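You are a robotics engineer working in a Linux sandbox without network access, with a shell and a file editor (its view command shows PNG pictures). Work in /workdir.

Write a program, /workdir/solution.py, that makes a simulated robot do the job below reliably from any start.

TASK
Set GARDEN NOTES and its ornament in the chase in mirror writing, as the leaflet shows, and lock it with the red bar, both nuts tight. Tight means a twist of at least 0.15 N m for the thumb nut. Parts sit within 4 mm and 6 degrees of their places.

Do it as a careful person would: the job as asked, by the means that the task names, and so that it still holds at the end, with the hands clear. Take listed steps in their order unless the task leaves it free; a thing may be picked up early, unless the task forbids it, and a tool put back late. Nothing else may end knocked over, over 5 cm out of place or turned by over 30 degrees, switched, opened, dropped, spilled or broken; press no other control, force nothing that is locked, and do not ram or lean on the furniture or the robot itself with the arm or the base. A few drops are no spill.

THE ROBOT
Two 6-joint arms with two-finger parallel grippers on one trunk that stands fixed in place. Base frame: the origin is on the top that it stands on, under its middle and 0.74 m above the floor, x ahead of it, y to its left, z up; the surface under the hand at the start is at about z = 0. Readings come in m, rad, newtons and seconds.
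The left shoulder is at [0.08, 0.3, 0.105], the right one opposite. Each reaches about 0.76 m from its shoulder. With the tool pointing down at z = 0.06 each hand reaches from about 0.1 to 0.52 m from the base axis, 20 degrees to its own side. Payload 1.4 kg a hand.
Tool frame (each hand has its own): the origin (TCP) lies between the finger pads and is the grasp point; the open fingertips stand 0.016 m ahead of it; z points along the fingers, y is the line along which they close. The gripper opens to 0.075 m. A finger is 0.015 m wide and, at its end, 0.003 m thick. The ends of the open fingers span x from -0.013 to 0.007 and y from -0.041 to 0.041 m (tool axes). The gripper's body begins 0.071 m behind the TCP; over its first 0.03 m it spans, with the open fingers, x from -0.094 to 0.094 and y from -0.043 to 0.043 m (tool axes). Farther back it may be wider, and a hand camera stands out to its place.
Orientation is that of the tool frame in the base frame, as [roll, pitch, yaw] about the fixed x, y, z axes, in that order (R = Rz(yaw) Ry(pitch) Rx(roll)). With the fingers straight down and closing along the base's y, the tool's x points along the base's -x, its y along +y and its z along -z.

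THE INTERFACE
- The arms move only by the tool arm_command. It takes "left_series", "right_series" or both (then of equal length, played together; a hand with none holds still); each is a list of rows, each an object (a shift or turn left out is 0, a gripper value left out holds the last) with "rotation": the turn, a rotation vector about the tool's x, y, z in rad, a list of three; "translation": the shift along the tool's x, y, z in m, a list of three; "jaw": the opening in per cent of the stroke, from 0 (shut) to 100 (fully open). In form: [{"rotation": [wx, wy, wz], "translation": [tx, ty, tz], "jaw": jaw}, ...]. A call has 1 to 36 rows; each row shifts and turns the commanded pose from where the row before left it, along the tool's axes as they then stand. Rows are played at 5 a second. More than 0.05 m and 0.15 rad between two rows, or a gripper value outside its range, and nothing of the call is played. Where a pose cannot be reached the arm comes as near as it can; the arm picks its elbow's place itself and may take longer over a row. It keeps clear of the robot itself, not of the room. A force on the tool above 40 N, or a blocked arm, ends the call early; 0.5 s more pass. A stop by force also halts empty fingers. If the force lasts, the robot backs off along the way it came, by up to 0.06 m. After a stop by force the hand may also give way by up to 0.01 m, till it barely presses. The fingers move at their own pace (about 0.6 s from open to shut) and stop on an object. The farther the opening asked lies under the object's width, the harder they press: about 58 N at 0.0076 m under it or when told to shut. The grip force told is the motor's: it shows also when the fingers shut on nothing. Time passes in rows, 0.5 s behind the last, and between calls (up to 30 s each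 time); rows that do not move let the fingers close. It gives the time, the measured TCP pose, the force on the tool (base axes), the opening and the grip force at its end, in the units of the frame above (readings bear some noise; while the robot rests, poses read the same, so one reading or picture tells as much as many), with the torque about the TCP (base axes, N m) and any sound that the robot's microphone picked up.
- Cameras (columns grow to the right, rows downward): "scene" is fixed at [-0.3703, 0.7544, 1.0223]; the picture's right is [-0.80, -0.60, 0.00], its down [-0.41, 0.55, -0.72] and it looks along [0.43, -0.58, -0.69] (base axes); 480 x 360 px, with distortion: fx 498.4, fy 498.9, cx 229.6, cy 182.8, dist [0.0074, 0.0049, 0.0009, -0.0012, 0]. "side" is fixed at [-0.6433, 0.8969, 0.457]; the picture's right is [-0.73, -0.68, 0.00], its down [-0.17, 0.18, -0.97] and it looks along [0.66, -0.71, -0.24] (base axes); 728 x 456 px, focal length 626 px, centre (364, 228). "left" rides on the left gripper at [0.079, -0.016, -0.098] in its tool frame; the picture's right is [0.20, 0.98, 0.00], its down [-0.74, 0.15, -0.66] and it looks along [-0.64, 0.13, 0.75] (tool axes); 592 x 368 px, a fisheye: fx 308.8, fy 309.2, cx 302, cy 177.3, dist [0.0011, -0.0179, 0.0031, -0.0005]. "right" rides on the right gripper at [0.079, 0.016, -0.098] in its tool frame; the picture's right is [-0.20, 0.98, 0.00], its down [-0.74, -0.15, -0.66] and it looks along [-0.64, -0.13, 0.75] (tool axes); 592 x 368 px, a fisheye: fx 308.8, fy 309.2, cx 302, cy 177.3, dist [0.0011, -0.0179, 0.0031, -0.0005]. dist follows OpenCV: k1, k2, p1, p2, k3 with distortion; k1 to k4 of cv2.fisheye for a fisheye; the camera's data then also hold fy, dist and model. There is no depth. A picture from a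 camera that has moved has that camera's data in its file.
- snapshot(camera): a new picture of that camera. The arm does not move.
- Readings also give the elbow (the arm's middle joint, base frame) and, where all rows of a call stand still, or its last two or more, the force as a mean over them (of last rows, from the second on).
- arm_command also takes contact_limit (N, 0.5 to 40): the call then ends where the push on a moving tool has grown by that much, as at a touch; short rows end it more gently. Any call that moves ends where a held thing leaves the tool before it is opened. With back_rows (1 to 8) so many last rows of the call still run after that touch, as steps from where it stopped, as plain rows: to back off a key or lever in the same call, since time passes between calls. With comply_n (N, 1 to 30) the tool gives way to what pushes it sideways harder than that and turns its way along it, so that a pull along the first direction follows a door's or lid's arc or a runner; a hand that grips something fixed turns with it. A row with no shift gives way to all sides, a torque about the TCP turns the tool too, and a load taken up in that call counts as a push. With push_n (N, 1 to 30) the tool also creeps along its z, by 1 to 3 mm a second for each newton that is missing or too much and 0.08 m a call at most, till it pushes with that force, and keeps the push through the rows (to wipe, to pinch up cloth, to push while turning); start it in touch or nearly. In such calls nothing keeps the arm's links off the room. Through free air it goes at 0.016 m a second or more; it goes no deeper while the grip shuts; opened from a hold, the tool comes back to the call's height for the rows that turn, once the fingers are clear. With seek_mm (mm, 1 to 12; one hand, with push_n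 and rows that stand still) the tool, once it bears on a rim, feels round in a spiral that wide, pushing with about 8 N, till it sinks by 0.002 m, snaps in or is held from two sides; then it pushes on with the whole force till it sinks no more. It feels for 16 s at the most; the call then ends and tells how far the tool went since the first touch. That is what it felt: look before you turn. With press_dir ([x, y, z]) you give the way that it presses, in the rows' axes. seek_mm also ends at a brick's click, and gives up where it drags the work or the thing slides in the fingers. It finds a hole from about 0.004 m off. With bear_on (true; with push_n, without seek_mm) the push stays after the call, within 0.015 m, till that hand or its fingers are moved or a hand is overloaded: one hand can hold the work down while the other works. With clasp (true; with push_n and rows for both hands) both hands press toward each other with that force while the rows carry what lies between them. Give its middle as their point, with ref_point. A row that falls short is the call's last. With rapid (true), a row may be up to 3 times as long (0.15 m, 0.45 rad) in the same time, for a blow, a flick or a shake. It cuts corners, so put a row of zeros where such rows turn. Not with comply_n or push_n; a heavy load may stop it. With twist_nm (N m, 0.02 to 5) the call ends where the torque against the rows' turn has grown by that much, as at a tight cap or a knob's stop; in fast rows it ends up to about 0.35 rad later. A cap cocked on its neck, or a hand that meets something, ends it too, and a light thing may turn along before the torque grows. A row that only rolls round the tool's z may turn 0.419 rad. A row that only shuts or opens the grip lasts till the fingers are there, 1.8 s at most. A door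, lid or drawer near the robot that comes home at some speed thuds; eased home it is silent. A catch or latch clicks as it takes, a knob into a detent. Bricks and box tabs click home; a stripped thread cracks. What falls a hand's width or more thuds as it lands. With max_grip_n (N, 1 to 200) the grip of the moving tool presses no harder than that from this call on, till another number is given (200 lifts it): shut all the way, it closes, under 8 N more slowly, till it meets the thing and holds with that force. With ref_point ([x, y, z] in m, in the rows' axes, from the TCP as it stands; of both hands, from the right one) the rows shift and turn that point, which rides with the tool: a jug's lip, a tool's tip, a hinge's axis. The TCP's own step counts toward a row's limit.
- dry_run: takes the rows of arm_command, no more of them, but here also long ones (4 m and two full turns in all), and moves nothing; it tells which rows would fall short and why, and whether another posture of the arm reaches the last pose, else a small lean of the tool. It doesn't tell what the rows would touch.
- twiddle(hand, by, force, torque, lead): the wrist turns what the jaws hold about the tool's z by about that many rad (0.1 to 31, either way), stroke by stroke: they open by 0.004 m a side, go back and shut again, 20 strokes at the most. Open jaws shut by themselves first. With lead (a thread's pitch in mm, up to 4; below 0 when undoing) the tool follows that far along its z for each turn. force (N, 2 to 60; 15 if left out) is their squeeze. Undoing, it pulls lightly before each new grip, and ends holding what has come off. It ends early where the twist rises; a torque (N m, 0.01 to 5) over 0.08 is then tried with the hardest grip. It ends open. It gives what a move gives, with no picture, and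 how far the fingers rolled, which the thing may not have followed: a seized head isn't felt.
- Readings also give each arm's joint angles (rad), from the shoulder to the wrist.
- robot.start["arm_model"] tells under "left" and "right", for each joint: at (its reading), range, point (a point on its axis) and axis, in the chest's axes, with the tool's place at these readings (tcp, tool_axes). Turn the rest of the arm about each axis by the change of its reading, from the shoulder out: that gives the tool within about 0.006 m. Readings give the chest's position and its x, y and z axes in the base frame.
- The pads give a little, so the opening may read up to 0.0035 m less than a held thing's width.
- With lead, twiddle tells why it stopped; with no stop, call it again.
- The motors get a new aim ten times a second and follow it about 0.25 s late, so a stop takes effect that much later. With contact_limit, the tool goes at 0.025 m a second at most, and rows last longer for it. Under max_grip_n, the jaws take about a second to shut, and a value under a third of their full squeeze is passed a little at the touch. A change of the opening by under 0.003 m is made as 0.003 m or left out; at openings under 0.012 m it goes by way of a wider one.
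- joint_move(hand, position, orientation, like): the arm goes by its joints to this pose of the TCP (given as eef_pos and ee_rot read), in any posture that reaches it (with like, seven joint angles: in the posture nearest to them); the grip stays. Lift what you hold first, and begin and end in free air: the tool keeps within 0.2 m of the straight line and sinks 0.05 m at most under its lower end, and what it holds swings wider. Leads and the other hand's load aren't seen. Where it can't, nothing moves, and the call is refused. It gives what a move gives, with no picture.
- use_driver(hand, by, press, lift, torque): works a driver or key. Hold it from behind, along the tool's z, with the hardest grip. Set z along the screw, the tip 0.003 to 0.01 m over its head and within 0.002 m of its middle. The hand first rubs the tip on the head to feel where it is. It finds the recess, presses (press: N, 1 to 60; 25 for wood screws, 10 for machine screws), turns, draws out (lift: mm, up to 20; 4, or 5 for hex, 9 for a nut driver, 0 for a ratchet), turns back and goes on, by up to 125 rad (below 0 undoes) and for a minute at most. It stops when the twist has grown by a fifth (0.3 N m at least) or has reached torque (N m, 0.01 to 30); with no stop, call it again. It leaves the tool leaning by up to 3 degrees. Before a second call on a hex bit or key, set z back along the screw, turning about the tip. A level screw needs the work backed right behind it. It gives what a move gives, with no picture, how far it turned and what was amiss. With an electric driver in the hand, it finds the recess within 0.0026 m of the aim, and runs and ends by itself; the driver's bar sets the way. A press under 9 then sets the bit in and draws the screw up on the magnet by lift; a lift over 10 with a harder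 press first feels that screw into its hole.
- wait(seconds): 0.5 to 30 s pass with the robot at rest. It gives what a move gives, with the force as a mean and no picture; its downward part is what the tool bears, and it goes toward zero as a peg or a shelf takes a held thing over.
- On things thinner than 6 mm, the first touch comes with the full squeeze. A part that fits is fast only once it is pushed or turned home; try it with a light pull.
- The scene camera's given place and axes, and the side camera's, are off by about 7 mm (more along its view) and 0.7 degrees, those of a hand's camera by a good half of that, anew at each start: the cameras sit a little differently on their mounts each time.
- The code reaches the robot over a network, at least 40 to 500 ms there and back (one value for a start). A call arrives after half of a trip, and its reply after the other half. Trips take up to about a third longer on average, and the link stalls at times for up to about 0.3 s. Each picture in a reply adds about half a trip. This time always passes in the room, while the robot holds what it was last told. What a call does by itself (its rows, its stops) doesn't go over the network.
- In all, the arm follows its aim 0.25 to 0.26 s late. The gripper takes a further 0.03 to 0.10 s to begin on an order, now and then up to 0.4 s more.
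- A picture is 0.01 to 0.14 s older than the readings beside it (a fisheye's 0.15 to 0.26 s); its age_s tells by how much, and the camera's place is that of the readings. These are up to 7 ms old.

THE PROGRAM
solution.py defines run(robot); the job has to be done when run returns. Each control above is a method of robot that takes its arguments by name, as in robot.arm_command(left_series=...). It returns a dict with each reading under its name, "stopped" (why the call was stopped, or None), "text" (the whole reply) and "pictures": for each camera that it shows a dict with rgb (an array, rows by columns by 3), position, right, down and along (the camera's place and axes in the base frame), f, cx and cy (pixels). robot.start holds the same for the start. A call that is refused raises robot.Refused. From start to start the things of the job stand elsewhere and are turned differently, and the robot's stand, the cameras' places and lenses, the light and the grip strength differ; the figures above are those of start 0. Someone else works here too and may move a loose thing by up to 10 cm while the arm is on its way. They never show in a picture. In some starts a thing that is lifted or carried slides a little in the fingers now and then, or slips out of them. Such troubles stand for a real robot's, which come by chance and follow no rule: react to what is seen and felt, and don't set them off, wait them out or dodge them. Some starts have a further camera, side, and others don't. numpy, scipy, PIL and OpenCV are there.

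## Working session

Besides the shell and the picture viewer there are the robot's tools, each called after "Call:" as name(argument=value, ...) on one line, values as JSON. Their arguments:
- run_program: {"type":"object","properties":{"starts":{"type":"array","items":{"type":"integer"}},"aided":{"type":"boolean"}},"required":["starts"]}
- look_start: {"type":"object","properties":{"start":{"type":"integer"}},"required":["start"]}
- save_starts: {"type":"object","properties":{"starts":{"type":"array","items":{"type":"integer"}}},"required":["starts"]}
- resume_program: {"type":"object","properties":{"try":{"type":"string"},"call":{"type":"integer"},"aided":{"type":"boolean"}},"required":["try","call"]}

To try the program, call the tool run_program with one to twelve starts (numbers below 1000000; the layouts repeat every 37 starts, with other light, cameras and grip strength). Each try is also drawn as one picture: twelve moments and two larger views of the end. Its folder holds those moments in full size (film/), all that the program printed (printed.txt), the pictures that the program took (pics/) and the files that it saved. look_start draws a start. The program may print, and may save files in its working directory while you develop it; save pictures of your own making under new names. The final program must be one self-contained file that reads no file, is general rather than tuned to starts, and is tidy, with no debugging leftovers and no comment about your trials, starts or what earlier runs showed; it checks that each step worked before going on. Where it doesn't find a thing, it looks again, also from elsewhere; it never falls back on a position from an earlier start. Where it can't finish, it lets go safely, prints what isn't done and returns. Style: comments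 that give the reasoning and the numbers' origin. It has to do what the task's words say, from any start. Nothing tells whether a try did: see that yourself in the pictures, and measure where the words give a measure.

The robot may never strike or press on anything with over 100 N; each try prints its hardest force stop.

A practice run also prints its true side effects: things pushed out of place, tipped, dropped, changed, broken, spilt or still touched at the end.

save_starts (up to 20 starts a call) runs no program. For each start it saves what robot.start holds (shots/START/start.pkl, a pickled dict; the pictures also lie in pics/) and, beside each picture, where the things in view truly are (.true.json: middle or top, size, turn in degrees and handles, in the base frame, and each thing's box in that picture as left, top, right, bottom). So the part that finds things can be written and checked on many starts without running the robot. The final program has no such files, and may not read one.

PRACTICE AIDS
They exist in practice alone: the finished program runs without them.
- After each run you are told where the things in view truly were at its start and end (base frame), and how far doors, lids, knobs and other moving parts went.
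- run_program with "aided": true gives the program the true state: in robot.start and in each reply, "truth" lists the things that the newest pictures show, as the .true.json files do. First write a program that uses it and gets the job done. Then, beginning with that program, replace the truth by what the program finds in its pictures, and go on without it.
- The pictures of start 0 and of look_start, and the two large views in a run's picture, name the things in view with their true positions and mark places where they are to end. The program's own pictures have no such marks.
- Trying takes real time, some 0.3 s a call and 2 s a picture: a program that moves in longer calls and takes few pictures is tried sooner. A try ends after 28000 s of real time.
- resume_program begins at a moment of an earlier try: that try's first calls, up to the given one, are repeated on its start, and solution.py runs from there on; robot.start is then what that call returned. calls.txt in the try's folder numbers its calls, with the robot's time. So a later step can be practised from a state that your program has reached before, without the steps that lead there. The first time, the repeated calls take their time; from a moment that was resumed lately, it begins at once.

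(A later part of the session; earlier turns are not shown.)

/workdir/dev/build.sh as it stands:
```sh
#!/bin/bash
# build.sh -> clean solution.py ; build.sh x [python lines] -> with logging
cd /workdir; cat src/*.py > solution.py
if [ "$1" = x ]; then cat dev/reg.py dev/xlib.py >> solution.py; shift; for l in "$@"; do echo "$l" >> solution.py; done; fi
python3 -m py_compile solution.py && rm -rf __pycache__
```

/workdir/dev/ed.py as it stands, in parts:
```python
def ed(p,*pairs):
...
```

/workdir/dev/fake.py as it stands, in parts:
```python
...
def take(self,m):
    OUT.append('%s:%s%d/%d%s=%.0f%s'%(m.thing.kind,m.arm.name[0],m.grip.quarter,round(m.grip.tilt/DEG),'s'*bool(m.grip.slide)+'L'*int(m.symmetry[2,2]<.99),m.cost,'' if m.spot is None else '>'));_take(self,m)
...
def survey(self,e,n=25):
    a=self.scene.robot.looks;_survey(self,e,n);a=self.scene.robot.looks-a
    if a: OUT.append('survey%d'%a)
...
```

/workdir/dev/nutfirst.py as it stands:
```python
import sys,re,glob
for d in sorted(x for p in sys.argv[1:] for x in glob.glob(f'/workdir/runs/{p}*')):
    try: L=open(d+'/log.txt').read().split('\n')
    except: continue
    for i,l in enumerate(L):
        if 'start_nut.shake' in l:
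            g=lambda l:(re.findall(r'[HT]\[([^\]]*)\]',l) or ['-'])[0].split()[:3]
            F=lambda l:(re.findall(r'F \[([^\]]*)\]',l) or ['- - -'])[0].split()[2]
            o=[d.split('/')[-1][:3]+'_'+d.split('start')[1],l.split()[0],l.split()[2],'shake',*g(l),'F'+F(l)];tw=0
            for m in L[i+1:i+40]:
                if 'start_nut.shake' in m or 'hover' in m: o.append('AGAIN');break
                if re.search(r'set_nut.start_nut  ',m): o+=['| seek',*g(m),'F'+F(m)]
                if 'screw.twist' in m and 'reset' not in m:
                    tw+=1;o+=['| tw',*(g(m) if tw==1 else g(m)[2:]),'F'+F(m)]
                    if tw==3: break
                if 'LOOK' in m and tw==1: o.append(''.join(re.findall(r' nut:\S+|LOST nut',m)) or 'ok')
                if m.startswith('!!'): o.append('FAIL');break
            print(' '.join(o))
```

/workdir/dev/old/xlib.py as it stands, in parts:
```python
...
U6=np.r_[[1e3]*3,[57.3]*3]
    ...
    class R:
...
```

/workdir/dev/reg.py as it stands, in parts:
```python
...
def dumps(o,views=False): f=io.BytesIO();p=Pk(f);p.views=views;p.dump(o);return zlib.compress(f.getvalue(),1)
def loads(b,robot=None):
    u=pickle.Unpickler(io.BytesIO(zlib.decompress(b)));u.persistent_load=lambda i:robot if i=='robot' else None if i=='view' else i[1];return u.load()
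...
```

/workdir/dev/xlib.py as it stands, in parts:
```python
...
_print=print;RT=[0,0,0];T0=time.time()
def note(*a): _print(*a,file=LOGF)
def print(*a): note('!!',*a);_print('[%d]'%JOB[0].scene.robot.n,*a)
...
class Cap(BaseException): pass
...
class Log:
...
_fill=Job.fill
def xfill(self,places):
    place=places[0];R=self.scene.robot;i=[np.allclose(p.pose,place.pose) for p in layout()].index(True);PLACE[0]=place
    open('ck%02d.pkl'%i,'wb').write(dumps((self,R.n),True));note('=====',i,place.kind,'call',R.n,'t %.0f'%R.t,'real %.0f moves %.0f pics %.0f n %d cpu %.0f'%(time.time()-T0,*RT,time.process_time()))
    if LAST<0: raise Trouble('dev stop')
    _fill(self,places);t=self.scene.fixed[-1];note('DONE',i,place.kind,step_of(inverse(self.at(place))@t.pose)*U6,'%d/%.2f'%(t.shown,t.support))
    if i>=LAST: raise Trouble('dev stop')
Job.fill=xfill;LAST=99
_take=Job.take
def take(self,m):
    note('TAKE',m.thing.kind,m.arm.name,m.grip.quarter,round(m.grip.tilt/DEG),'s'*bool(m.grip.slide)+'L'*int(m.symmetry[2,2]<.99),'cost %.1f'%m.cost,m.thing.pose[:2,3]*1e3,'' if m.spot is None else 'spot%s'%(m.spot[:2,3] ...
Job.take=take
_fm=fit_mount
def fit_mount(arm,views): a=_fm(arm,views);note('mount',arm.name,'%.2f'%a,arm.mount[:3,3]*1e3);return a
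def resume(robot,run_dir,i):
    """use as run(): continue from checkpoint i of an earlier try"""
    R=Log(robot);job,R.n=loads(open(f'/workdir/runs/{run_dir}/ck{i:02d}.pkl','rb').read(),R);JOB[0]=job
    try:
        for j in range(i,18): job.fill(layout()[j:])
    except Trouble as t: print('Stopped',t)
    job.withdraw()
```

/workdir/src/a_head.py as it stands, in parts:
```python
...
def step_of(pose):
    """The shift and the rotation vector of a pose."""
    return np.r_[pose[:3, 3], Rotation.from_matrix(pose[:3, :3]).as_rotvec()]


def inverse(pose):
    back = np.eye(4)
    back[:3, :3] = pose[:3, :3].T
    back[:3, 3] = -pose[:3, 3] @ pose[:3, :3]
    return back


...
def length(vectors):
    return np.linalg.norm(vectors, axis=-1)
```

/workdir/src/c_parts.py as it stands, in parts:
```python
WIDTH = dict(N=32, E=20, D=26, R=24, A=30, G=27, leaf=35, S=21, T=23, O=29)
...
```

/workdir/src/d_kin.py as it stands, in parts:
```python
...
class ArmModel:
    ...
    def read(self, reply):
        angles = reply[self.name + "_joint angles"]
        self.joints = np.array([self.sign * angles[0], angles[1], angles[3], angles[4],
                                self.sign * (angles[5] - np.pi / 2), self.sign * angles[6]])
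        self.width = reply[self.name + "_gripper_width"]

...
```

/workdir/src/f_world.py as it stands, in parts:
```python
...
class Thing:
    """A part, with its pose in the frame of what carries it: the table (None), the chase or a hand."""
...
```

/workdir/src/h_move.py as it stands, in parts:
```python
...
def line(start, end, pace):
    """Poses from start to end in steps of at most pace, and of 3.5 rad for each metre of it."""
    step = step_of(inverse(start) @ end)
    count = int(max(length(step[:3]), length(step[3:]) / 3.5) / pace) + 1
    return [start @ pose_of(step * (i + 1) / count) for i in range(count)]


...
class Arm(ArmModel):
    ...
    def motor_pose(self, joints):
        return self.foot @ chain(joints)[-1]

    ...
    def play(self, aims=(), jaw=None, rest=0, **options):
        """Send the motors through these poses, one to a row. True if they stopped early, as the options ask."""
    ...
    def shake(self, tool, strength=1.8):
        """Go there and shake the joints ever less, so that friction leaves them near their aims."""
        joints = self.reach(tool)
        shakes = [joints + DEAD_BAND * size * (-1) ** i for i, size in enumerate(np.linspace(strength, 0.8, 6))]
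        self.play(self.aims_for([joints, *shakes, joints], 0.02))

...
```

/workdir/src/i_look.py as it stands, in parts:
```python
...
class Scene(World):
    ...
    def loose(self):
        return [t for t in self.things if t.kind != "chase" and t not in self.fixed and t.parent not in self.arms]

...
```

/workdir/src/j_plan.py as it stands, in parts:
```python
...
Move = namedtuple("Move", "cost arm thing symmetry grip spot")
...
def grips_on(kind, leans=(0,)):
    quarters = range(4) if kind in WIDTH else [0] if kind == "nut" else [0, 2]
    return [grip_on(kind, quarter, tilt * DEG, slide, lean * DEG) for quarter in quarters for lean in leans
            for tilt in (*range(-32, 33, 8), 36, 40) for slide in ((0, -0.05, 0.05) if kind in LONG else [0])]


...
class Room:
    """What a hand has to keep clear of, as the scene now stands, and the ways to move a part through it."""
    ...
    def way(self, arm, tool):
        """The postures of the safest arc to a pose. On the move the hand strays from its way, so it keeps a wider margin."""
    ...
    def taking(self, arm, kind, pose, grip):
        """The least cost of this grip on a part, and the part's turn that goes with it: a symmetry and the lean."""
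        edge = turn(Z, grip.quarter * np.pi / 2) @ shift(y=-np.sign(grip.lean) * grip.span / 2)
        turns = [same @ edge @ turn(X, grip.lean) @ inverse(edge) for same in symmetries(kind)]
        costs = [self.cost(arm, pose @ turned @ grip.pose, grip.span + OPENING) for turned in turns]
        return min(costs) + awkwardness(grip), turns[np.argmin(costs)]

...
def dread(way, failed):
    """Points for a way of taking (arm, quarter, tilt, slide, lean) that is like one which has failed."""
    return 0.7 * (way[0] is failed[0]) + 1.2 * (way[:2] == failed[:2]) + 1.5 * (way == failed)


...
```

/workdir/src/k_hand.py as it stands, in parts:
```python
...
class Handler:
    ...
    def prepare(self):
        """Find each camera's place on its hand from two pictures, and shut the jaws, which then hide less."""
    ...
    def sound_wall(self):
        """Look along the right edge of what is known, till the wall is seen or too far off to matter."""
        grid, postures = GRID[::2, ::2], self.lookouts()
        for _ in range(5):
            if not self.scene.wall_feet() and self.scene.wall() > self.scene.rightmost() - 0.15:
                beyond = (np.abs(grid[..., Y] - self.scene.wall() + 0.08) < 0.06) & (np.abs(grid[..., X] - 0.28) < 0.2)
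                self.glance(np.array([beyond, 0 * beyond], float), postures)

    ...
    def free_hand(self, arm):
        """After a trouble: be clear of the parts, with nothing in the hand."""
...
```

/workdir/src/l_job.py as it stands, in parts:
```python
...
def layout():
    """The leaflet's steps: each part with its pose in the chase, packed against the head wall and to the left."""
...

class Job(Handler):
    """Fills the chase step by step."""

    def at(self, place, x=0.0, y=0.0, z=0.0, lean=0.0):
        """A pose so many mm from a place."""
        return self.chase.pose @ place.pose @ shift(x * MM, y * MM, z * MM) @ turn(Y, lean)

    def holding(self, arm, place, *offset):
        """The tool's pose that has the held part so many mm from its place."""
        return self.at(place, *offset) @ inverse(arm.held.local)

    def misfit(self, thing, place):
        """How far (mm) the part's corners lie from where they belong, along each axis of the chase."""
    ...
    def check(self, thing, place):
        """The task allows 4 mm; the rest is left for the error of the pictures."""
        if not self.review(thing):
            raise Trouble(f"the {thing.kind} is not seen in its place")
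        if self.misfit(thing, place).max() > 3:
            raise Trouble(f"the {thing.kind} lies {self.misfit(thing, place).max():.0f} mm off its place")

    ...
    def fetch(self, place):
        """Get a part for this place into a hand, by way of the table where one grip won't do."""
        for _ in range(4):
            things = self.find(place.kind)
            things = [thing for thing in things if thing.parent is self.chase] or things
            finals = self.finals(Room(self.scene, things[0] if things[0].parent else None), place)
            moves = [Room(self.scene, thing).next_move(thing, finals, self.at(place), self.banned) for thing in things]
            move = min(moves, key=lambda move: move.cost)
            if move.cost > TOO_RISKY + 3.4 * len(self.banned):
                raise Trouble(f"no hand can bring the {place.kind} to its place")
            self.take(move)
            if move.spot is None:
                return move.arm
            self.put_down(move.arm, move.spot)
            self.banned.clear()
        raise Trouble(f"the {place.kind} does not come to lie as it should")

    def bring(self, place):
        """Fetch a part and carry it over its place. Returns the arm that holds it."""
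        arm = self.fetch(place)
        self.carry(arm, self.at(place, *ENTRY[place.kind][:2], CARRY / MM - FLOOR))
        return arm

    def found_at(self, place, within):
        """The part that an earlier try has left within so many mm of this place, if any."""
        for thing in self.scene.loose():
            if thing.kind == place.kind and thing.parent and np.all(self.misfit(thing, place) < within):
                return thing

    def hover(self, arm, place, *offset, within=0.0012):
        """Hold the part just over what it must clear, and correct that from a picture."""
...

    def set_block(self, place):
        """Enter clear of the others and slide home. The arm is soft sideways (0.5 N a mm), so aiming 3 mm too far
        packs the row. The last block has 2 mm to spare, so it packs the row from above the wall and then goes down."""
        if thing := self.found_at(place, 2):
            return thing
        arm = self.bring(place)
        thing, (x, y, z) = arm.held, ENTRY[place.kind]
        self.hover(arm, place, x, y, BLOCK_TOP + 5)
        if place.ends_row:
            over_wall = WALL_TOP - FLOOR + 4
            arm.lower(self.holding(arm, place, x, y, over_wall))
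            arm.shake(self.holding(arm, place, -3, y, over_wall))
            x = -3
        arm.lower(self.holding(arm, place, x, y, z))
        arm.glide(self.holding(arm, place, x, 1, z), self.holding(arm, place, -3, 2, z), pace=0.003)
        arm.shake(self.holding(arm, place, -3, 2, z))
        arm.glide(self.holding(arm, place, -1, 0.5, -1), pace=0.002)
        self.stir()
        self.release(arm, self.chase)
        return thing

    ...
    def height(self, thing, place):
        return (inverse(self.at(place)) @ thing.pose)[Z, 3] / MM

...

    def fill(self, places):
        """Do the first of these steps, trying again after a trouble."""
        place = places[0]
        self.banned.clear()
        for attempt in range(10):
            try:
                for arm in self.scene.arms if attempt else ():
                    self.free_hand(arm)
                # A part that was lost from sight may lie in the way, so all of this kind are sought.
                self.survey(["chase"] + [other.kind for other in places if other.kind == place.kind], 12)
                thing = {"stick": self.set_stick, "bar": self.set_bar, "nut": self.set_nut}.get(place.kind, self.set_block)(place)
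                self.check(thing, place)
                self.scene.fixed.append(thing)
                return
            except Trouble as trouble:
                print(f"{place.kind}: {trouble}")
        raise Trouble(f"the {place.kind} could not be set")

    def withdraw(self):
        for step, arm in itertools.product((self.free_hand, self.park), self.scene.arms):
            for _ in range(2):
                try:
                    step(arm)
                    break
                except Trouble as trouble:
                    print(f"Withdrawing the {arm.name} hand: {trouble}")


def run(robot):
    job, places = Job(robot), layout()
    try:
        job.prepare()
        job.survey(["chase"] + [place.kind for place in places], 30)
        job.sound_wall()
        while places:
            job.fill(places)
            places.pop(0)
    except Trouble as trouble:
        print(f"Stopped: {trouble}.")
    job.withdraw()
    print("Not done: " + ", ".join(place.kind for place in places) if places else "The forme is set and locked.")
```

```bash
cd /workdir; ls runs | tail -15; python3 dev/nutfirst.py 025 024 2>&1 | tail -50
```

```text
024_start166
024_start170
024_start183
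025_start185
025_start187
025_start190
025_start193
025_start194
025_start196
025_start197
025_start198
025_start199
025_start200
025_start202
025_start204
024_149 569 l shake -0.7 0.4 5.7 F-2 | tw -0.7 0.5 26.8 F3 ok | tw 27.6 F3 | tw 27.5 F4
024_149 640 r shake -1. 0.5 9. F-1 | seek 0.1 -0.8 4.7 F5 | tw -1.6 -0.6 26. F2 ok | tw 27.1 F3 | tw 25.5 F1
024_151 575 r shake -0.9 0.7 9. F2 | seek -1.2 -1.6 4.2 F7 | tw -0.6 -1.2 25.6 F2 ok | tw 26.8 F1 | tw 25.7 F2
024_151 655 l shake 0.2 -1.9 5.9 F1 | tw -0.3 -0. 28.1 F4 ok | tw 25.7 F2 | tw 25.8 F4
024_152 529 l shake -0.3 -0.9 7.6 F0 | tw -0.5 0.1 28.1 F-1 ok | tw 28.7 F3 | tw 27.2 F2
024_152 611 l shake 1.1 2.6 9.3 F6 | seek -0.4 -0.6 5.3 F5 | tw 2.4 1.4 26.8 F1 ok | tw 28. F1 | tw 26. F3
024_154 534 l shake 0.3 -2. 8.9 F1 | seek 1.3 -2. 4.6 F6 | tw 0.9 1.4 26.2 F4 ok | tw 25.3 F0 | tw 25.2 F2
024_154 608 r shake 1.5 1.6 8.1 F1 | seek -0.7 -2.1 2.7 F8 | tw - F- FAIL
024_155 508 l shake -0.6 -2. 9.4 F4 | seek 2.7 -2.8 5.2 F3 | tw 0.2 -0.1 26.6 F4 ok | tw 26.4 F1 | tw 26.3 F3
024_155 600 r shake 2.6 -1.5 8.2 F6 | seek 1.8 0.7 4.1 F6 | tw -0.9 1.3 26.2 F3 ok | tw 25. F2 | tw 25.8 F6
024_158 558 l shake -0.6 -1.7 9.6 F5 | seek 2.4 -2.4 5.5 F6 | tw 0.9 0.1 27. F2 ok | tw 25.7 F2 | tw 25.8 F2
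024_158 634 r shake 0.9 0.3 6.5 F-5 | tw -0.8 0.3 28.5 F1 ok | tw 26.5 F3 | tw 25.2 F0
024_164 595 r shake 0.1 -0.1 5.6 F0 | tw -1.4 0.4 26.8 F4 ok | tw 25.5 F4 | tw 24.5 F2
024_164 668 r shake -0.8 -0.3 6.7 F-1 | tw -0.2 -0.5 28.3 F2 ok | tw 27. F1 | tw 27.1 F4
024_166 558 r shake 1.5 -1.5 8.9 F1 | seek 0.3 0.1 3.6 F6 | tw - F- FAIL
024_166 682 r shake -1.3 -1.5 6.1 F2 | tw 2. 3.8 29.4 F3 ok | tw 29. F0 | tw 27.4 F0
024_170 516 r shake -0. -1.6 8.9 F6 | seek 1.1 -0.5 8.6 F7 AGAIN
024_170 529 r shake 2.2 -3.1 8. F8 | seek 2.6 -2.5 8.7 F6 AGAIN
024_170 543 r shake 2.2 -3.2 8.4 F7 | seek 1.3 -3. 8.4 F5 AGAIN
024_170 556 r shake 2.6 -2.8 8.4 F11 | seek 0.3 0.2 5. F3 | tw 1.3 -0.7 27.1 F0 ok | tw 25.6 F3 | tw 24.5 F0
024_170 664 r shake 0.6 -1.9 9.6 F16 | seek 0.9 -0.3 6.7 F7 | tw -1.6 0.7 26.8 F5 ok | tw 26.8 F2 | tw 25.3 F0
024_183 735 r shake -0. -0.6 7.2 F0 | tw 0.6 0.2 26.6 F-6 ok | tw 26.5 F0 | tw 26.6 F2
024_183 804 r shake 0.9 -0.1 8. F3 | seek 0.1 -3. 4.1 F8 | tw -0.5 -1.9 26.4 F3 ok | tw 25.5 F6 | tw 24.2 F1
025_185 508 r shake -0.5 -0.6 6.5 F0 | tw -2.4 -2.3 26.5 F2 ok | tw 27.8 F2 | tw 28.9 F6
025_185 594 r shake 3.7 -1.5 8.5 F5 | seek 3.2 -0.8 9. F8 AGAIN
025_185 605 r shake 1. 0.3 6.1 F-3 | tw -0.5 -0.7 26.5 F4 ok | tw 26.1 F5 | tw 25.5 F2
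025_187 502 l shake 0.5 -0.8 6.3 F-2 | tw -1.1 1.5 28.2 F4 ok | tw 27. F3 | tw 26.6 F2
025_187 582 l shake -0.2 -1. 6.7 F1 | tw -1.1 2.5 29.1 F2 ok | tw 27.3 F4 | tw 25.8 F4
025_190 489 r shake 0.3 0.7 8.8 F4 | seek 0.1 -0.5 4. F6 | tw 0. -1.5 26.4 F2 ok | tw 25. F-1 | tw 25.5 F3
025_190 563 l shake 1.3 0.4 9.8 F4 | seek -2.4 -0. 4.8 F11 | tw -2. 1.7 27.3 F3 ok | tw 27.5 F2 | tw 25. F1
025_193 486 r shake 1.2 -1.5 9.3 F11 | seek 0.2 0.9 5.1 F0 | tw -1.5 -1.1 26.9 F2 ok | tw 25.9 F1 | tw 25.4 F2
025_193 563 r shake 2.9 0.8 8.6 F4 | seek 0.7 0.2 7.7 F9 AGAIN
025_193 575 r shake 0.2 0.4 8.1 F0 | seek 1.2 1.4 4.5 F6 | tw 3. -0.6 26.7 F0 ok | tw 27.1 F0 | tw 26.4 F3
025_194 464 r shake 0.1 1.6 9. F-1 | seek 1.9 -0. 3.6 F5 | tw -2.3 -1.8 25. F3 ok | tw 25.8 F3 | tw 24.8 F0
025_194 539 r shake 0.7 0.1 7.4 F0 | tw -1. -0.3 26.2 F1 ok | tw 27.9 F5 | tw 26.7 F6
025_196 496 r shake -0.5 0. 7. F0 | tw -0.9 -3.5 31.5 F6 LOST nut FAIL
025_196 571 l shake 0.5 -0.7 6. F1 | tw -0.6 -1. 25.9 F7 ok | tw 26.4 F4 | tw 24.9 F2
025_197 487 r shake 0.5 -0.3 7.7 F-1 | tw 3.2 -1.5 31.6 F5  nut:28/0.34 FAIL
025_197 565 r shake 0.8 0.5 6.1 F-2 | tw 2.8 0.7 26.9 F1 ok | tw 25.9 F0 | tw 27.7 F2
025_198 446 l shake 0.8 0.2 7.9 F2 | tw -0.8 1.3 31.7 F4  nut:33/0.36 FAIL
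025_198 566 r shake 0.4 1.6 8.9 F0 | seek 0. 0.1 4.1 F3 | tw -0. -0.9 26. F4 ok | tw 24.6 F2 | tw 25.5 F2
025_198 673 r shake -0.6 0.4 7.1 F0 | tw -3.3 -1.4 28.8 F0 LOST nut FAIL
025_199 518 r shake -0.3 0.3 8. F5 | seek 0.6 -0.6 3.5 F2 | tw -0.2 0.2 26. F3 ok | tw 26.7 F3 | tw 27.4 F4
025_199 618 l shake 0.3 -0.3 6.2 F2 | tw -0.4 1.7 30.3 F1 ok | tw 28.3 F4 | tw 26.2 F4
025_200 410 r shake 1.2 -0.2 6. F1 | tw -1.3 -0.2 26.3 F1 ok | tw 26.5 F1 | tw 26.5 F3
025_200 501 r shake 1.1 -0.5 6.9 F1 | tw 2.2 -0.9 26.8 F2 ok | tw 26.9 F4 | tw 25.3 F4
025_202 534 l shake 0.3 -1.3 5.8 F1 | tw -0.7 0.7 27.1 F3 ok | tw 26.2 F2 | tw 26. F4
025_202 610 r shake 1. -0. 7.1 F1 | tw 0.3 0.1 28.4 F0 ok | tw 26.8 F2 | tw 25.9 F2
```

```bash
cd /workdir; cat dev/ed.py; cat > /tmp/e1.py <<'EOF'
exec(open('/workdir/dev/ed.py').read())
ed('l_job',
'''        for _ in range(4):
            self.hover(arm, stud, 0, 0, top + 3, within=0.0007)
            arm.shake(self.holding(arm, stud, 0, 0, top - 2.5))
            # On the stud it sinks 2.5 mm into its lead-in; on the stud's rim it stays above the top.
            if self.height(nut, stud) > top - 1.3:
                arm.play(rest=3, push_n=5, seek_mm=3)
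            if self.height(nut, stud) < top - 1:
                return
''',
'''        for _ in range(6):
            self.hover(arm, stud, 0, 0, top + 3, within=0.0007)
            # On the stud it sinks 4.5 mm into its lead-in; on the stud's rim it stays within 1.5 mm of the top.
            arm.shake(self.holding(arm, stud, 0, 0, top - 2.5))
            if self.height(nut, stud) < top - 1.3:
                arm.shake(self.holding(arm, stud, 0, 0, top - 5.5))
            if self.height(nut, stud) > top - 3:
                arm.play(rest=3, push_n=5, seek_mm=3)
            if self.height(nut, stud) < top - 2.3:
                return
''',
'''        if thing := self.found_at(place, 2):
            return thing
        arm = self.bring(place)
''',
'''        if thing := self.found_at(place, 3):
            return thing
        self.make_room(place)
        arm = self.bring(place)
''',
'''    def set_block(self, place):
''',
'''    def make_room(self, place):
        """A block can't be slid in between others, so where a row is set anew, its rest goes back to the table first."""
        for thing in sorted(self.scene.loose(), key=lambda thing: -thing.local[X, 3]):
            if thing.parent and thing.sure and thing.kind in WIDTH and thing.kind != place.kind:
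                move = min(Room(self.scene, thing).takes(thing, self.banned).values(), key=lambda move: move.cost)
                self.take(move)
                self.free_hand(move.arm)
                self.banned.clear()

    def set_block(self, place):
''',
('    def fill(self, places):','    def withdraw(self):'),
'''    def audit(self):
        """Till a stick closes it, a row can be disturbed. Its steps count as undone from the first block in doubt."""
        fixed = self.scene.fixed
        for index, thing in reversed(list(enumerate(fixed))):
            if thing.kind not in WIDTH:
                return
            if thing.doubted or self.misfit(thing, PLACES[index]).max() > 5:
                del fixed[index:]

    def fill(self, places):
        """Do the first of these steps."""
        place = places[0]
        # A part that was lost from sight may lie in the way, so all of this kind are sought.
        self.survey(["chase"] + [other.kind for other in places if other.kind == place.kind], 12)
        thing = {"stick": self.set_stick, "bar": self.set_bar, "nut": self.set_nut}.get(place.kind, self.set_block)(place)
        self.check(thing, place)
        self.scene.fixed.append(thing)
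        self.banned.clear()

    def undone(self):
        return PLACES[len(self.scene.fixed):]

    def work(self):
        """Take the steps in their order, and try again after a trouble, up to ten times for each step."""
        troubles, upset = Counter(), False
        for _ in range(5 * len(PLACES)):
            try:
                for arm in self.scene.arms if upset else ():
                    self.free_hand(arm)
                self.audit()
                self.fill(self.undone())
                upset = False
            except Trouble as trouble:
                print(f"{self.undone()[0].kind}: {trouble}")
                upset = True
                troubles[len(self.undone())] += trouble.weight
            if not self.undone() or troubles[len(self.undone())] >= 10:
                return

''',
('def run(robot):',None),
'''def run(robot):
    job = Job(robot)
    try:
        job.prepare()
        job.survey(["chase"] + [place.kind for place in PLACES], 30)
        job.sound_wall()
        job.work()
    except Trouble as trouble:
        print(f"Stopped: {trouble}.")
    job.withdraw()
    undone = ", ".join(place.kind for place in job.undone())
    print(f"Not done: {undone}." if undone else "The forme is set and locked.")
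''',
'''

class Job(Handler):''','''

PLACES = layout()


class Job(Handler):''')
EOF
```

```text
def ed(p,*pairs):
    p='/workdir/src/'+p+'.py' if '/' not in p else p;s=open(p).read()
    for a,b in zip(pairs[::2],pairs[1::2]):
        if isinstance(a,tuple):
            i=s.index(a[0]);j=s.index(a[1],i+1);s=s[:i]+b+s[j:]
        else:
            assert s.count(a)==1,(s.count(a),a);s=s.replace(a,b)
    open(p,'w').write(s)
```

```bash
cd /workdir; python3 - <<'EOF'
s=open('/tmp/e1.py').read()
s=s.replace("+= trouble.weight","+= 1").replace("('def run(robot):',None)","('def run(robot):','\"The forme is set and locked.\")')")
s=s.replace('''    print(f"Not done: {undone}." if undone else "The forme is set and locked.")
\'\'\',''','''    print(f"Not done: {undone}." if undone else \'\'\',''')
s+='''
ed('a_head','from collections import namedtuple','from collections import Counter, namedtuple')
ed('j_plan',
(\'\'\'    def next_move(self, thing\'\'\',\'\'\'        moves = [move._replace\'\'\'),
\'\'\'    def takes(self, thing, banned):
        """Every way of taking a part. Leaning to the side is for where no upright way is good."""
        takes = {}
        for leans in (0,), (-13, 13):
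            if all(move.cost > 4 for move in takes.values()):
                for arm, grip in itertools.product(self.scene.arms, grips_on(thing.kind, leans)):
                    cost, turned = self.taking(arm, thing.kind, thing.pose, grip)
                    key = arm, *grip[2:]
                    takes[key] = Move(cost + sum(dread(key, failed) for failed in banned), arm, thing, turned, grip, None)
        return takes

    def next_move(self, thing, finals, goal, banned):
        """The best move of a part: to its goal, or first to a spot where it lies better or the other hand gets it.

        finals: (cost, arm, grip) for each way of setting it in at the goal."""
        takes = self.takes(thing, banned)
\'\'\')
ed('f_world',"        self.seen_from = []\\n","        self.seen_from, self.doubted = [], False\\n",
\'\'\'        for thing in self.things:
            if thing.confirmed:
\'\'\',\'\'\'        for thing in self.things:
            thing.doubted |= thing.shown > 0.5 * thing.outline and thing.support < 0.45
            if thing.confirmed:
                thing.doubted = False
\'\'\')
ed('h_move',
\'\'\'        aims = [self.aim]
        for joints in postures:
            aims += line(aims[-1], self.motor_pose(joints + self.trim), pace)
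\'\'\',\'\'\'        aims, before = [self.aim], self.joints
        for joints in postures:
            # The joints that bear the arm trail their aims unequally, so at speed the hand sinks off its way.
            rows = np.abs(joints - before)[1:4].max() / 0.12
            aims += line(aims[-1], self.motor_pose(joints + self.trim), pace, rows)
            before = joints
\'\'\',
(\'def line(\',\'    return [start @\'),
\'\'\'def line(start, end, pace, least):
    """Poses from start to end in steps of at most pace, and of 3.5 rad for each metre of it; more than least of them."""
    step = step_of(inverse(start) @ end)
    count = int(max(length(step[:3]) / pace, length(step[3:]) / 3.5 / pace, least)) + 1
\'\'\',
\'\'\'        The way is drawn in by dip and bowed to the left by bow. The hand turns between the shares begin and end."""\'\'\',
\'\'\'        The way runs 10 mm higher than its ends, drawn in by dip and bowed to the left by bow. The hand turns
        between the shares begin and end."""\'\'\',
\'\'\'            heading += bow * bulge / radius
\'\'\',\'\'\'            heading += bow * bulge / radius
            z += 0.01 * (share < 1)
\'\'\')
'''
open('/tmp/e1.py','w').write(s)
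EOF
python3 /tmp/e1.py && tail -62 src/l_job.py; grep -n "line(" src/*.py dev/*.py | grep -v outline | head; cat dev/fake.py | head -60
```

```text
    def audit(self):
        """Till a stick closes it, a row can be disturbed. Its steps count as undone from the first block in doubt."""
        fixed = self.scene.fixed
        for index, thing in reversed(list(enumerate(fixed))):
            if thing.kind not in WIDTH:
                return
            if thing.doubted or self.misfit(thing, PLACES[index]).max() > 5:
                del fixed[index:]

    def fill(self, places):
        """Do the first of these steps."""
        place = places[0]
        # A part that was lost from sight may lie in the way, so all of this kind are sought.
        self.survey(["chase"] + [other.kind for other in places if other.kind == place.kind], 12)
        thing = {"stick": self.set_stick, "bar": self.set_bar, "nut": self.set_nut}.get(place.kind, self.set_block)(place)
        self.check(thing, place)
        self.scene.fixed.append(thing)
        self.banned.clear()

    def undone(self):
        return PLACES[len(self.scene.fixed):]

    def work(self):
        """Take the steps in their order, and try again after a trouble, up to ten times for each step."""
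        troubles, upset = Counter(), False
        for _ in range(5 * len(PLACES)):
            try:
                for arm in self.scene.arms if upset else ():
                    self.free_hand(arm)
                self.audit()
                self.fill(self.undone())
                upset = False
            except Trouble as trouble:
                print(f"{self.undone()[0].kind}: {trouble}")
                upset = True
                troubles[len(self.undone())] += 1
            if not self.undone() or troubles[len(self.undone())] >= 10:
                return

    def withdraw(self):
        for step, arm in itertools.product((self.free_hand, self.park), self.scene.arms):
            for _ in range(2):
                try:
                    step(arm)
                    break
                except Trouble as trouble:
                    print(f"Withdrawing the {arm.name} hand: {trouble}")


def run(robot):
    job = Job(robot)
    try:
        job.prepare()
        job.survey(["chase"] + [place.kind for place in PLACES], 30)
        job.sound_wall()
        job.work()
    except Trouble as trouble:
        print(f"Stopped: {trouble}.")
    job.withdraw()
    undone = ", ".join(place.kind for place in job.undone())
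    print(f"Not done: {undone}." if undone else "The forme is set and locked.")
src/h_move.py:7:def line(start, end, pace, least):
src/h_move.py:86:            aims += line(aims[-1], self.motor_pose(joints + self.trim), pace, rows)
dev/rect.py:14:        for y in np.arange(-.4,-.95,-.1): cv2.line(im,(int((.6-y)/.004),0),(int((.6-y)/.004),8),(255,0,0))
dev/rect.py:15:        for x in np.arange(.5,.95,.1): cv2.line(im,(0,int((.95-x)/.004)),(8,int((.95-x)/.004)),(255,0,0))
dev/walls.py:23:    im=im.astype(np.uint8);cv2.line(im,(j+2,380),(j+2,400),(255,0,0));cv2.putText(im,str(k),(400,24),0,.8,(255,255,0),2);ims.append(cv2.resize(im[:,350:750],None,fx=.5,fy=.5,interpolation=cv2.INTER_AREA))
# offline logic/planner check with perfect kinematics and perception. usage: fake.py starts...
exec(open('/workdir/dev/S.py').read())
import json
WALLS=pickle.load(open('/workdir/keep/walls.pkl','rb'))
class Fake:
    class Refused(Exception): pass
    def __init__(s,k):
        s.start=pickle.load(open(f'/workdir/shots/{k}/start.pkl','rb'));s.t=0;s.looks=0
        T=json.load(open(f'/workdir/shots/{k}/pics/000_scene.true.json'))['things']
        s.truth=[(kind_of(t),tpose(t)) for t in T];s.m={h:ArmModel(h) for h in('right','left')}
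        for m in s.m.values(): m.read(s.start);m.aim=m.foot@chain(m.joints)[-1]
        rng=np.random.default_rng(k);need=['nut','nut']+[x for x in('bar','R') if x not in[a for a,_ in s.truth]]
        P=np.array([p[:2,3] for _,p in s.truth])
        for kind in need:
            while True:
                w=rng.dirichlet(np.ones(len(P))*.15);p=shift(*(w@P+rng.normal(0,.03,2)).clip(-1,.46))@turn(Z,rng.uniform(0,6.3));pts=apply(p,outline_points(kind))
                if pts[:,1].min()>WALLS[k%37][0]+.03 and all((np.abs(apply(inverse(q),pts))[:,:2]-SHAPES[kk][0].high[:2]).max(1).min()>.02 for kk,q in s.truth): break
            s.truth.append((kind,p))
        s.spun=0;s.far=0;s.wall=WALLS[k%37][0];s.near=(9,);s.leaf=(9,);s.seen=False
    def reply(s,stopped=None):
        r=dict(stopped=stopped,time=s.t,text='')
        for h,m in s.m.items():
            q=m.joints;r[h+'_joint angles']=[m.sign*q[0],q[1],0,q[2],q[3],m.sign*q[4]+np.pi/2,m.sign*q[5]];r[h+'_gripper_width']=m.width;r[h+'_grasp_force']=0
        return r
    def joint_move(s,hand,**k): m=s.m[hand];m.aim=m.foot@chain(m.joints)[-1];return s.reply()
    def arm_command(s,left_series=None,right_series=None,**o):
        h='left' if left_series else 'right';m=s.m[h];rows=left_series or right_series;assert 0<len(rows)<=36;s.t+=.8
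        for r in rows:
            assert length(np.array(r['translation']))<=.05 and length(np.array(r['rotation']))<=.15,r
            m.aim=m.aim@pose_of(np.r_[r['translation'],r['rotation']]);s.t+=max(.2,length(np.array(r['translation']))/.025*('contact_limit' in o))
            q=solve_joints(inverse(m.foot)@m.aim);s.far=min(s.far,leeway(q).min());m.joints=q
            P=apply(m.aim,np.vstack([body_points(round(m.width,3),m.sign),finger_points(round(m.width,3))]));B=m.balls(q)[6:20]
            s.near=min(s.near,(min(P[:,1].min(),(B[:,1]-B[:,3]).min())-s.wall,OUT[-1] if OUT else ''))
            if len(rows)>2 and sys._getframe(2).f_code.co_name in('travel','park'):
                A=[a for a in SC[0].arms if a.name==h][0] if SC[0] else None
                s.leaf=min(s.leaf,(min(P[:,2].min(),apply(m.aim@A.held.local,footprint(A.held.kind))[:,2].min() if A and A.held else 9),OUT[-1] if OUT else ''))
            if 'jaw' in r:
                m.width=r['jaw']*STROKE/100;s.t+=.6
                if r['jaw']==0 and SC[0]:
                    for t in sorted(SC[0].things,key=lambda t:-length((t.pose-m.aim@shift(z=TIP))[:2,3])*(.3 if t.kind in LONG and t.parent is None and abs((inverse(t.pose)@m.aim@shift(z=TIP))[1,3])<.006 else 1)):
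                        if t.kind!='chase' and length((t.pose-m.aim)[:2,3])<(.065 if t.kind in LONG and t not in SC[0].fixed and t.parent is None else .016) and abs(m.aim[2,3]-t.pose[2,3])<.034:
                            c=np.abs((inverse(m.aim)@t.pose)[1,:2]);m.width=2*SHAPES[t.kind][0].high[c.argmax()]-.0007
            if 'twist_nm' in o:
                nut=min(SC[0].of_kind('nut'),key=lambda t:length((t.pose-m.aim)[:2,3]))
                if nut.local[2,3]<(FLOOR+BAR_TOP+.3)*MM: return s.reply('twist')
        return s.reply()
    def snapshot(s,camera): return dict(pictures=s.start['pictures'])
SC=[None];ALL=os.environ.get('ALL')
def look(self,arm,search=(),reaches=()):
    SC[0]=self;R=self.robot;R.t+=.6;R.looks+=1
    v=self.views.get(arm) or self.snapshot(arm);self.views[arm]=v;v.hide_robot(arm,self.arms);v.camera=arm.pose@arm.mount
    for e in list(R.truth):
        if search and v.shows(apply(e[1],outline_points(e[0])*.8)[None],v.camera)[1].mean()>(.7 if e[0]=='chase' else .9): self.add(Thing(*e),lying(.001,.01));R.truth=[x for x in R.truth if x is not e]
    for t in self.things:
        t.shown,t.support=50,.9
        if v.shows(t.pose[None,None,:3,3],v.camera)[1].all(): t.seen_from.append(v.camera[:3,3]);t.best=.9
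    R.seen|=v.shows(np.array([[(x,R.wall-.03,0) for x in np.arange(.05,.5,.01)]]),v.camera)[1].sum()>15
    v.rgb[:]=100;self.chart(arm,v);self.bare[GRID[...,1]<R.wall]=0;return v
Scene.wall_feet=lambda s:[s.robot.wall]*int(s.robot.seen)
Scene.look=look;fit_mount=lambda *a:1;try_out=lambda *a:(1,None)
```

```bash
cd /workdir; cat > /tmp/e2.py <<'EOF'
exec(open('/workdir/dev/ed.py').read())
ed('l_job','''                self.audit()
                self.fill''','''                self.survey(["chase"], 12)
                self.audit()
                self.fill''',
'''self.survey(["chase"] + [other.kind for other in places if other.kind == place.kind], 12)''',
'''self.survey([other.kind for other in places if other.kind == place.kind], 12)''')
ed('/workdir/dev/xlib.py',
('def xfill(','Job.fill=xfill'),
'''SEEN={}
def xfill(self,places):
    place=places[0];R=self.scene.robot;i=len(self.scene.fixed);PLACE[0]=place;k=SEEN[i]=SEEN.get(i,-1)+1
    open('ck%02d%s.pkl'%(i,'_%d'%k if k else ''),'wb').write(dumps((self,R.n),True));note('=====',i,place.kind,'call',R.n,'t %.0f'%R.t,'real %.0f moves %.0f pics %.0f n %d cpu %.0f'%(time.time()-T0,*RT,time.process_time()))
    if i>LAST: raise Cap()
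    _fill(self,places);t=self.scene.fixed[-1];note('DONE',i,place.kind,step_of(inverse(self.at(place))@t.pose)*U6,'%d/%.2f'%(t.shown,t.support))
_audit=Job.audit
def audit(self):
    old=list(self.scene.fixed);_audit(self)
    if len(old)>len(self.scene.fixed): t=old[len(self.scene.fixed)];print('AUDIT back to',len(self.scene.fixed),t.kind,t.doubted,self.misfit(t,PLACES[len(self.scene.fixed)]))
Job.audit=audit;Thing.doubted=False
''',
('    R=Log(robot);job,R.n=loads','    job.withdraw()'),
'''    R=Log(robot);job,R.n=loads(open(f'/workdir/runs/{run_dir}/ck{i}.pkl','rb').read(),R);JOB[0]=job
    try: job.work()
    except Cap: _print('dev cap');return
''')
EOF
python3 /tmp/e2.py; tail -22 dev/fake.py; grep -n "=====" runs/025_start{196,197,198}/log.txt | grep " 1[67] nut"; grep -n "=====\|!!" runs/025_start204/log.txt | head -20
```

```text
        if search and v.shows(apply(e[1],outline_points(e[0])*.8)[None],v.camera)[1].mean()>(.7 if e[0]=='chase' else .9): self.add(Thing(*e),lying(.001,.01));R.truth=[x for x in R.truth if x is not e]
    for t in self.things:
        t.shown,t.support=50,.9
        if v.shows(t.pose[None,None,:3,3],v.camera)[1].all(): t.seen_from.append(v.camera[:3,3]);t.best=.9
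    R.seen|=v.shows(np.array([[(x,R.wall-.03,0) for x in np.arange(.05,.5,.01)]]),v.camera)[1].sum()>15
    v.rgb[:]=100;self.chart(arm,v);self.bare[GRID[...,1]<R.wall]=0;return v
Scene.wall_feet=lambda s:[s.robot.wall]*int(s.robot.seen)
Scene.look=look;fit_mount=lambda *a:1;try_out=lambda *a:(1,None)
_take=Job.take
def take(self,m):
    OUT.append('%s:%s%d/%d%s=%.0f%s'%(m.thing.kind,m.arm.name[0],m.grip.quarter,round(m.grip.tilt/DEG),'s'*bool(m.grip.slide)+'L'*int(m.symmetry[2,2]<.99),m.cost,'' if m.spot is None else '>'));_take(self,m)
Job.take=take
_screw=Job.screw
def screw(self,arm,grip,nut,place,turns): OUT.append('(%.0f)'%(np.ptp(turns)/DEG));_screw(self,arm,grip,nut,place,turns)
Job.screw=screw
_survey=Job.survey
def survey(self,e,n=25):
    a=self.scene.robot.looks;_survey(self,e,n);a=self.scene.robot.looks-a
    if a: OUT.append('survey%d'%a)
Job.survey=survey
for k in map(int,sys.argv[1:]):
    OUT=[];R=Fake(k);t=time.time();run(R);print(k,'t%.0f looks%d cpu%.0f lim%.2f wall%.0f low%.0f@%s |'%(R.t,R.looks,time.time()-t,R.far,R.near[0]*1e3,R.leaf[0]*1e3,R.leaf[1]),' '.join(o for o in OUT if '=' not in o or ALL or int(o.split('=')[1].strip('>'))>=6),'regrasps',sum('>' in o for o in OUT),flush=True)
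runs/025_start196/log.txt:534:===== 16 nut call 481 t 1094 real 1212 moves 917 pics 116 n 84 cpu 97
runs/025_start196/log.txt:686:===== 17 nut call 627 t 1520 real 1852 moves 1488 pics 153 n 108 cpu 128
runs/025_start197/log.txt:529:===== 16 nut call 473 t 1213 real 1309 moves 995 pics 133 n 83 cpu 97
runs/025_start197/log.txt:692:===== 17 nut call 629 t 1710 real 1991 moves 1597 pics 175 n 109 cpu 131
runs/025_start198/log.txt:484:===== 16 nut call 431 t 965 real 1085 moves 816 pics 105 n 78 cpu 86
runs/025_start198/log.txt:686:===== 17 nut call 625 t 1549 real 1943 moves 1558 pics 159 n 116 cpu 144
43:===== 0 stick call 42 t 104 real 188 moves 72 pics 18 n 13 cpu 29
77:===== 1 N call 73 t 178 real 271 moves 140 pics 26 n 18 cpu 35
99:===== 2 E call 92 t 221 real 314 moves 176 pics 30 n 21 cpu 38
125:===== 3 D call 115 t 272 real 359 moves 212 pics 35 n 25 cpu 41
154:===== 4 R call 141 t 338 real 424 moves 268 pics 40 n 29 cpu 46
177:===== 5 A call 161 t 382 real 476 moves 312 pics 44 n 32 cpu 49
200:===== 6 G call 181 t 423 real 524 moves 352 pics 49 n 35 cpu 52
227:===== 7 stick call 205 t 482 real 597 moves 418 pics 53 n 38 cpu 55
251:!! stick: something is in the way, 8 mm too high
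281:!! stick: something is in the way, 9 mm too high
305:!! stick: something is in the way, 8 mm too high
329:!! stick: something is in the way, 7 mm too high
355:!! stick: something is in the way, 8 mm too high
400:!! stick: something is in the way, 8 mm too high
426:!! stick: something is in the way, 9 mm too high
464:!! stick: something is in the way, 12 mm too high
494:!! stick: something is in the way, 8 mm too high
521:!! stick: something is in the way, 5 mm too high
522:!! Stopped: the stick could not be set.
531:!! Not done: stick, leaf, S, E, T, O, N, stick, bar, nut, nut
```

```bash
cd /workdir; (python3 dev/fake.py 0 5 20 23 | cut -c1-300) ; dev/build.sh x 'CAP=2500' 'LAST=8' 'def run(r): resume(r,"025_start204","07")'
```

```text
The forme is set and locked.
0 t1297 looks94 cpu26 lim-0.00 wall6 low43@stick:l0/-8=3 | survey17 N:r0/36=7 (240) (240) regrasps 5
The forme is set and locked.
5 t1146 looks83 cpu16 lim-0.00 wall45 low43@stick:l0/-16=3 | survey14 (230) (220) regrasps 1
The forme is set and locked.
20 t1190 looks84 cpu17 lim0.00 wall124 low43@stick:r2/-8=3 | survey9 stick:l0/0=6> (230) nut:l0/0=6> (240) regrasps 3
The forme is set and locked.
23 t1246 looks89 cpu21 lim-0.00 wall15 low43@stick:r0/0=1 | survey15 bar:l2/0=6> (240) (230) regrasps 3
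```

Call:
resume_program(try="025_start204", call=205)

```text
start 204: the program ran to its end; ended at 1036 s after 251 calls; force stops 0; side effects: none; picture: runs/026_start204/film.png
truly, at the start (base frame, m): type chase middle [0.375, -0.13, 0.013], turned -90.0 degrees; spacing stick middle [0.5, 0.165, 0.007], turned -21.0 degrees; letter g block middle [0.438, -0.308, 0.012], turned 65.0 degrees; letter a block middle [0.208, -0.121, 0.012], turned -41.0 degrees; letter r block middle [0.498, -0.108, 0.012], turned 170.0 degrees; letter d block middle [0.481, 0.053, 0.012], turned 164.0 degrees; letter e block middle [0.34, 0.047, 0.012], turned 53.0 degrees; letter n block middle [0.231, -0.206, 0.012], turned 93.0 degrees; spacing stick middle [0.227, 0.206, 0.007], turned -163.0 degrees; letter n block middle [0.27, 0.108, 0.012], turned 59.0 degrees; letter o block middle [0.187, -0.059, 0.012], turned -146.0 degrees; letter t block middle [0.389, 0.042, 0.012], turned -175.0 degrees; letter e block middle [0.256, 0.007, 0.012], turned 101.0 degrees; letter s block middle [0.203, -0.411, 0.012], turned 76.0 degrees; leaf block middle [0.352, -0.329, 0.012], turned 72.0 degrees; spacing stick middle [0.272, -0.327, 0.007], turned -76.0 degrees
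truly, at the end (base frame, m): type chase middle [0.375, -0.13, 0.013], turned -90.0 degrees; spacing stick middle [0.253, -0.136, 0.007], turned -89.0 degrees; letter g block middle [0.411, -0.197, 0.019], turned -90.0 degrees; letter a block middle [0.412, -0.168, 0.019], turned -90.0 degrees; letter r block middle [0.412, -0.141, 0.019], turned -90.0 degrees; letter d block middle [0.412, -0.116, 0.019], turned -90.0 degrees; letter e block middle [0.34, 0.047, 0.012], turned 53.0 degrees; letter n block middle [0.412, -0.065, 0.019], turned 90.0 degrees; spacing stick middle [0.227, 0.206, 0.007], turned -163.0 degrees; letter n block middle [0.27, 0.108, 0.012], turned 59.0 degrees; letter o block middle [0.187, -0.059, 0.012], turned -146.0 degrees; letter t block middle [0.389, 0.042, 0.012], turned -175.0 degrees; letter e block middle [0.4, -0.092, 0.019], turned -90.0 degrees; letter s block middle [0.203, -0.411, 0.012], turned 76.0 degrees; leaf block middle [0.352, -0.329, 0.012], turned 72.0 degrees; spacing stick middle [0.44, -0.13, 0.014], turned 90.0 degrees
[232] stick: something is in the way, 11 mm too high
[259] stick: something is in the way, 7 mm too high
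[264] stick: the stick has slipped
[286] stick: something is in the way, 9 mm too high
[293] AUDIT back to 2 E True [0.8 2.4 0.2]
[314] stick: something is in the way, 10 mm too high
[322] AUDIT back to 2 E True [1.1 2.5 0.2]
[340] stick: something is in the way, 9 mm too high
[348] AUDIT back to 2 E True [1.5 2.2 0.2]
[373] stick: something is in the way, 9 mm too high
[380] AUDIT back to 2 E True [1.  2.4 0.2]
[397] stick: something is in the way, 9 mm too high
[421] stick: something is in the way, 7 mm too high
[448] stick: something is in the way, 10 mm too high
```

```bash
cd /workdir; grep -n "LOOK\|!!\|DONE" runs/026_start204/log.txt | cut -c1-150 | head -50
```

```text
7:210 LOOK l take.take.confirm 19    
14:217 LOOK l bring.carry.follow 19 chase:113/0.88 stick*:45/0.99 held[-0.4  0.4 -0.5 -0.1 -0.3 -0.2]  
19:222 LOOK l lay_stick.hover.follow 19 chase:108/0.88 S:92/0.58 E:44/0.47 stick*:46/0.97 held[-0.4  0.4 -0.5 -0.  -0.2 -0.1]  
30:!! stick: something is in the way, 11 mm too high
33:235 LOOK l put_down.carry.follow 19 chase:57/0.77 E:29/0.55 G:68/0.59 stick*:66/0.23 held[-0.4  0.4 -0.5 -0.  -0.2 -0.1]  
37:239 LOOK l free_hand.put_down.release 19 chase:50/0.85 D:51/0.52 R:61/0.58   
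44:244 LOOK r take.take.confirm 19 chase:96/0.93 E:60/0.46   
52:252 LOOK r bring.carry.follow 19 chase:90/0.95 E:102/0.42 stick*:57/0.97 held[-0.7  0.   0.1  0.5 -0.7 -0. ]  
54:254 LOOK r lay_stick.hover.follow 19 chase:99/0.95 E:101/0.52 stick*:57/0.98 held[-0.8  0.1  0.2  0.6 -0.7 -0. ]  
60:!! stick: something is in the way, 7 mm too high
63:262 LOOK r put_down.carry.follow 19 chase:114/0.94 E:67/0.45 stick*:57/0.29 held[-0.8  0.1  0.2  0.6 -0.7 -0. ]  
66:!! stick: the stick has slipped
71:268 LOOK r work.survey.glance 19 chase:136/0.96 E:91/0.53 stick+:122/0.98   wall-541
73:270 LOOK r work.survey.glance 19 chase:118/0.95   wall-542
77:273 LOOK r take.take.confirm 19 chase:84/0.93 E:52/0.44   
83:279 LOOK r bring.carry.follow 19 chase:97/0.96 E:16/0.24 stick*:30/0.94 held[ 0.6 -0.4  0.   0.1  0.2 -0.1]  
85:281 LOOK r lay_stick.hover.follow 19 chase:99/0.95 E:13/0.14 stick*:32/0.98 held[ 0.6 -0.4  0.1  0.2  0.3 -0.1]  
91:!! stick: something is in the way, 9 mm too high
94:289 LOOK r put_down.carry.follow 19 chase:78/0.97 E:62/0.47 stick*:56/0.48 held[ 0.6 -0.4  0.1  0.2  0.3 -0.1]  
98:293 LOOK r free_hand.put_down.release 19 chase:69/0.97 E:62/0.48   
99:!! AUDIT back to 2 E True [0.8 2.4 0.2]
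102:295 LOOK r check.review.glance 19 chase:147/0.96 E:86/0.56   wall-540
103:DONE 2 E [-1.  -2.4 -0.2  0.  -0.   0.6] 86/0.56
105:DONE 3 D [ 0.3 -0.2  0.3 -0.1 -0.   0.6] 113/0.93
107:DONE 4 R [ 0.7 -0.   0.1  0.   0.1  0.4] 105/0.96
109:DONE 5 A [ 1.  -0.1  0.3  0.   0.1  0.2] 96/0.95
111:DONE 6 G [ 1.2 -0.8  0.3  0.1 -0.   0.1] 118/0.93
116:298 LOOK r take.take.confirm 19 chase:63/0.92 E:51/0.48   
123:305 LOOK r bring.carry.follow 19 chase:101/0.96 E:15/0.26 stick*:33/0.94 held[-0.1  0.1  1.   0.1  0.3 -0.3]  
125:307 LOOK r lay_stick.hover.follow 19 chase:105/0.95 E:14/0.12 stick*:34/0.96 held[-0.1  0.2  1.1  0.2  0.4 -0.3]  
133:!! stick: something is in the way, 10 mm too high
136:317 LOOK r put_down.carry.follow 19 chase:76/0.95 E:56/0.48 stick*:59/0.41 held[-0.1  0.2  1.1  0.2  0.4 -0.3]  
141:322 LOOK r free_hand.put_down.release 19 chase:66/0.97 E:56/0.39   
142:!! AUDIT back to 2 E True [1.1 2.5 0.2]
145:324 LOOK r check.review.glance 19 chase:149/0.96 E+:77/0.87  LOST E wall-541
146:DONE 2 E [-1.2 -2.  -0.2  0.  -0.   1.1] 86/0.61
148:DONE 3 D [ 0.3 -0.1  0.2 -0.1 -0.   0.5] 113/0.96
150:DONE 4 R [ 0.7  0.   0.1 -0.  -0.   0.2] 105/0.96
152:DONE 5 A [ 1.1 -0.1  0.2  0.1  0.1  0.3] 96/0.92
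154:DONE 6 G [ 1.3 -0.8  0.3  0.2  0.   0.2] 122/0.93
159:327 LOOK r take.take.confirm 19 chase:66/0.94 E:61/0.47   
166:334 LOOK r bring.carry.follow 19 chase:96/0.96 E:12/0.16 stick*:31/0.96 held[-0.3 -0.2  0.   0.1  0.1 -0.2]  
168:336 LOOK r lay_stick.hover.follow 19 chase:98/0.96 E:12/0.03 stick*:31/0.97 held[-0.3 -0.2  0.   0.1  0.1 -0.2]  
173:!! stick: something is in the way, 9 mm too high
176:343 LOOK r put_down.carry.follow 19 chase:110/0.91 E:57/0.46 stick*:58/0.43 held[-0.3 -0.2  0.   0.1  0.1 -0.2]  
181:348 LOOK r free_hand.put_down.release 19 chase:92/0.94 E:56/0.47   
182:!! AUDIT back to 2 E True [1.5 2.2 0.2]
187:352 LOOK l work.survey.glance 19 chase:160/0.84 leaf:75/0.56 E:51/0.44 G:76/0.55   wall-542
191:356 LOOK r check.review.glance 19 chase:147/0.95 E:86/0.60   wall-542
192:DONE 2 E [-0.8 -2.4 -0.2  0.  -0.   0.5] 86/0.60
```

```bash
cd /workdir; cat dev/show.py | head -20; python3 dev/show.py 026_start204 235 262 295 324 k=1.3
```

```text
# show.py run n1 n2 ... [k=1.3] [raw] [re] -> /tmp/m1.png
exec(open('/workdir/dev/S.py').read())
a=sys.argv[2:];k=float(([x[2:] for x in a if x.startswith('k=')]+[1.3])[0]);ns=[int(x) for x in a if x.isdigit()]
ims=[draw(r,k,dots='raw' not in a,label='raw' not in a,st=replay(r) if 're' in a else None) for r in recs(sys.argv[1],ns)]
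sheet(ims,1 if len(ims)==1 else 2 if len(ims)<=4 or k>1 else 3)
```

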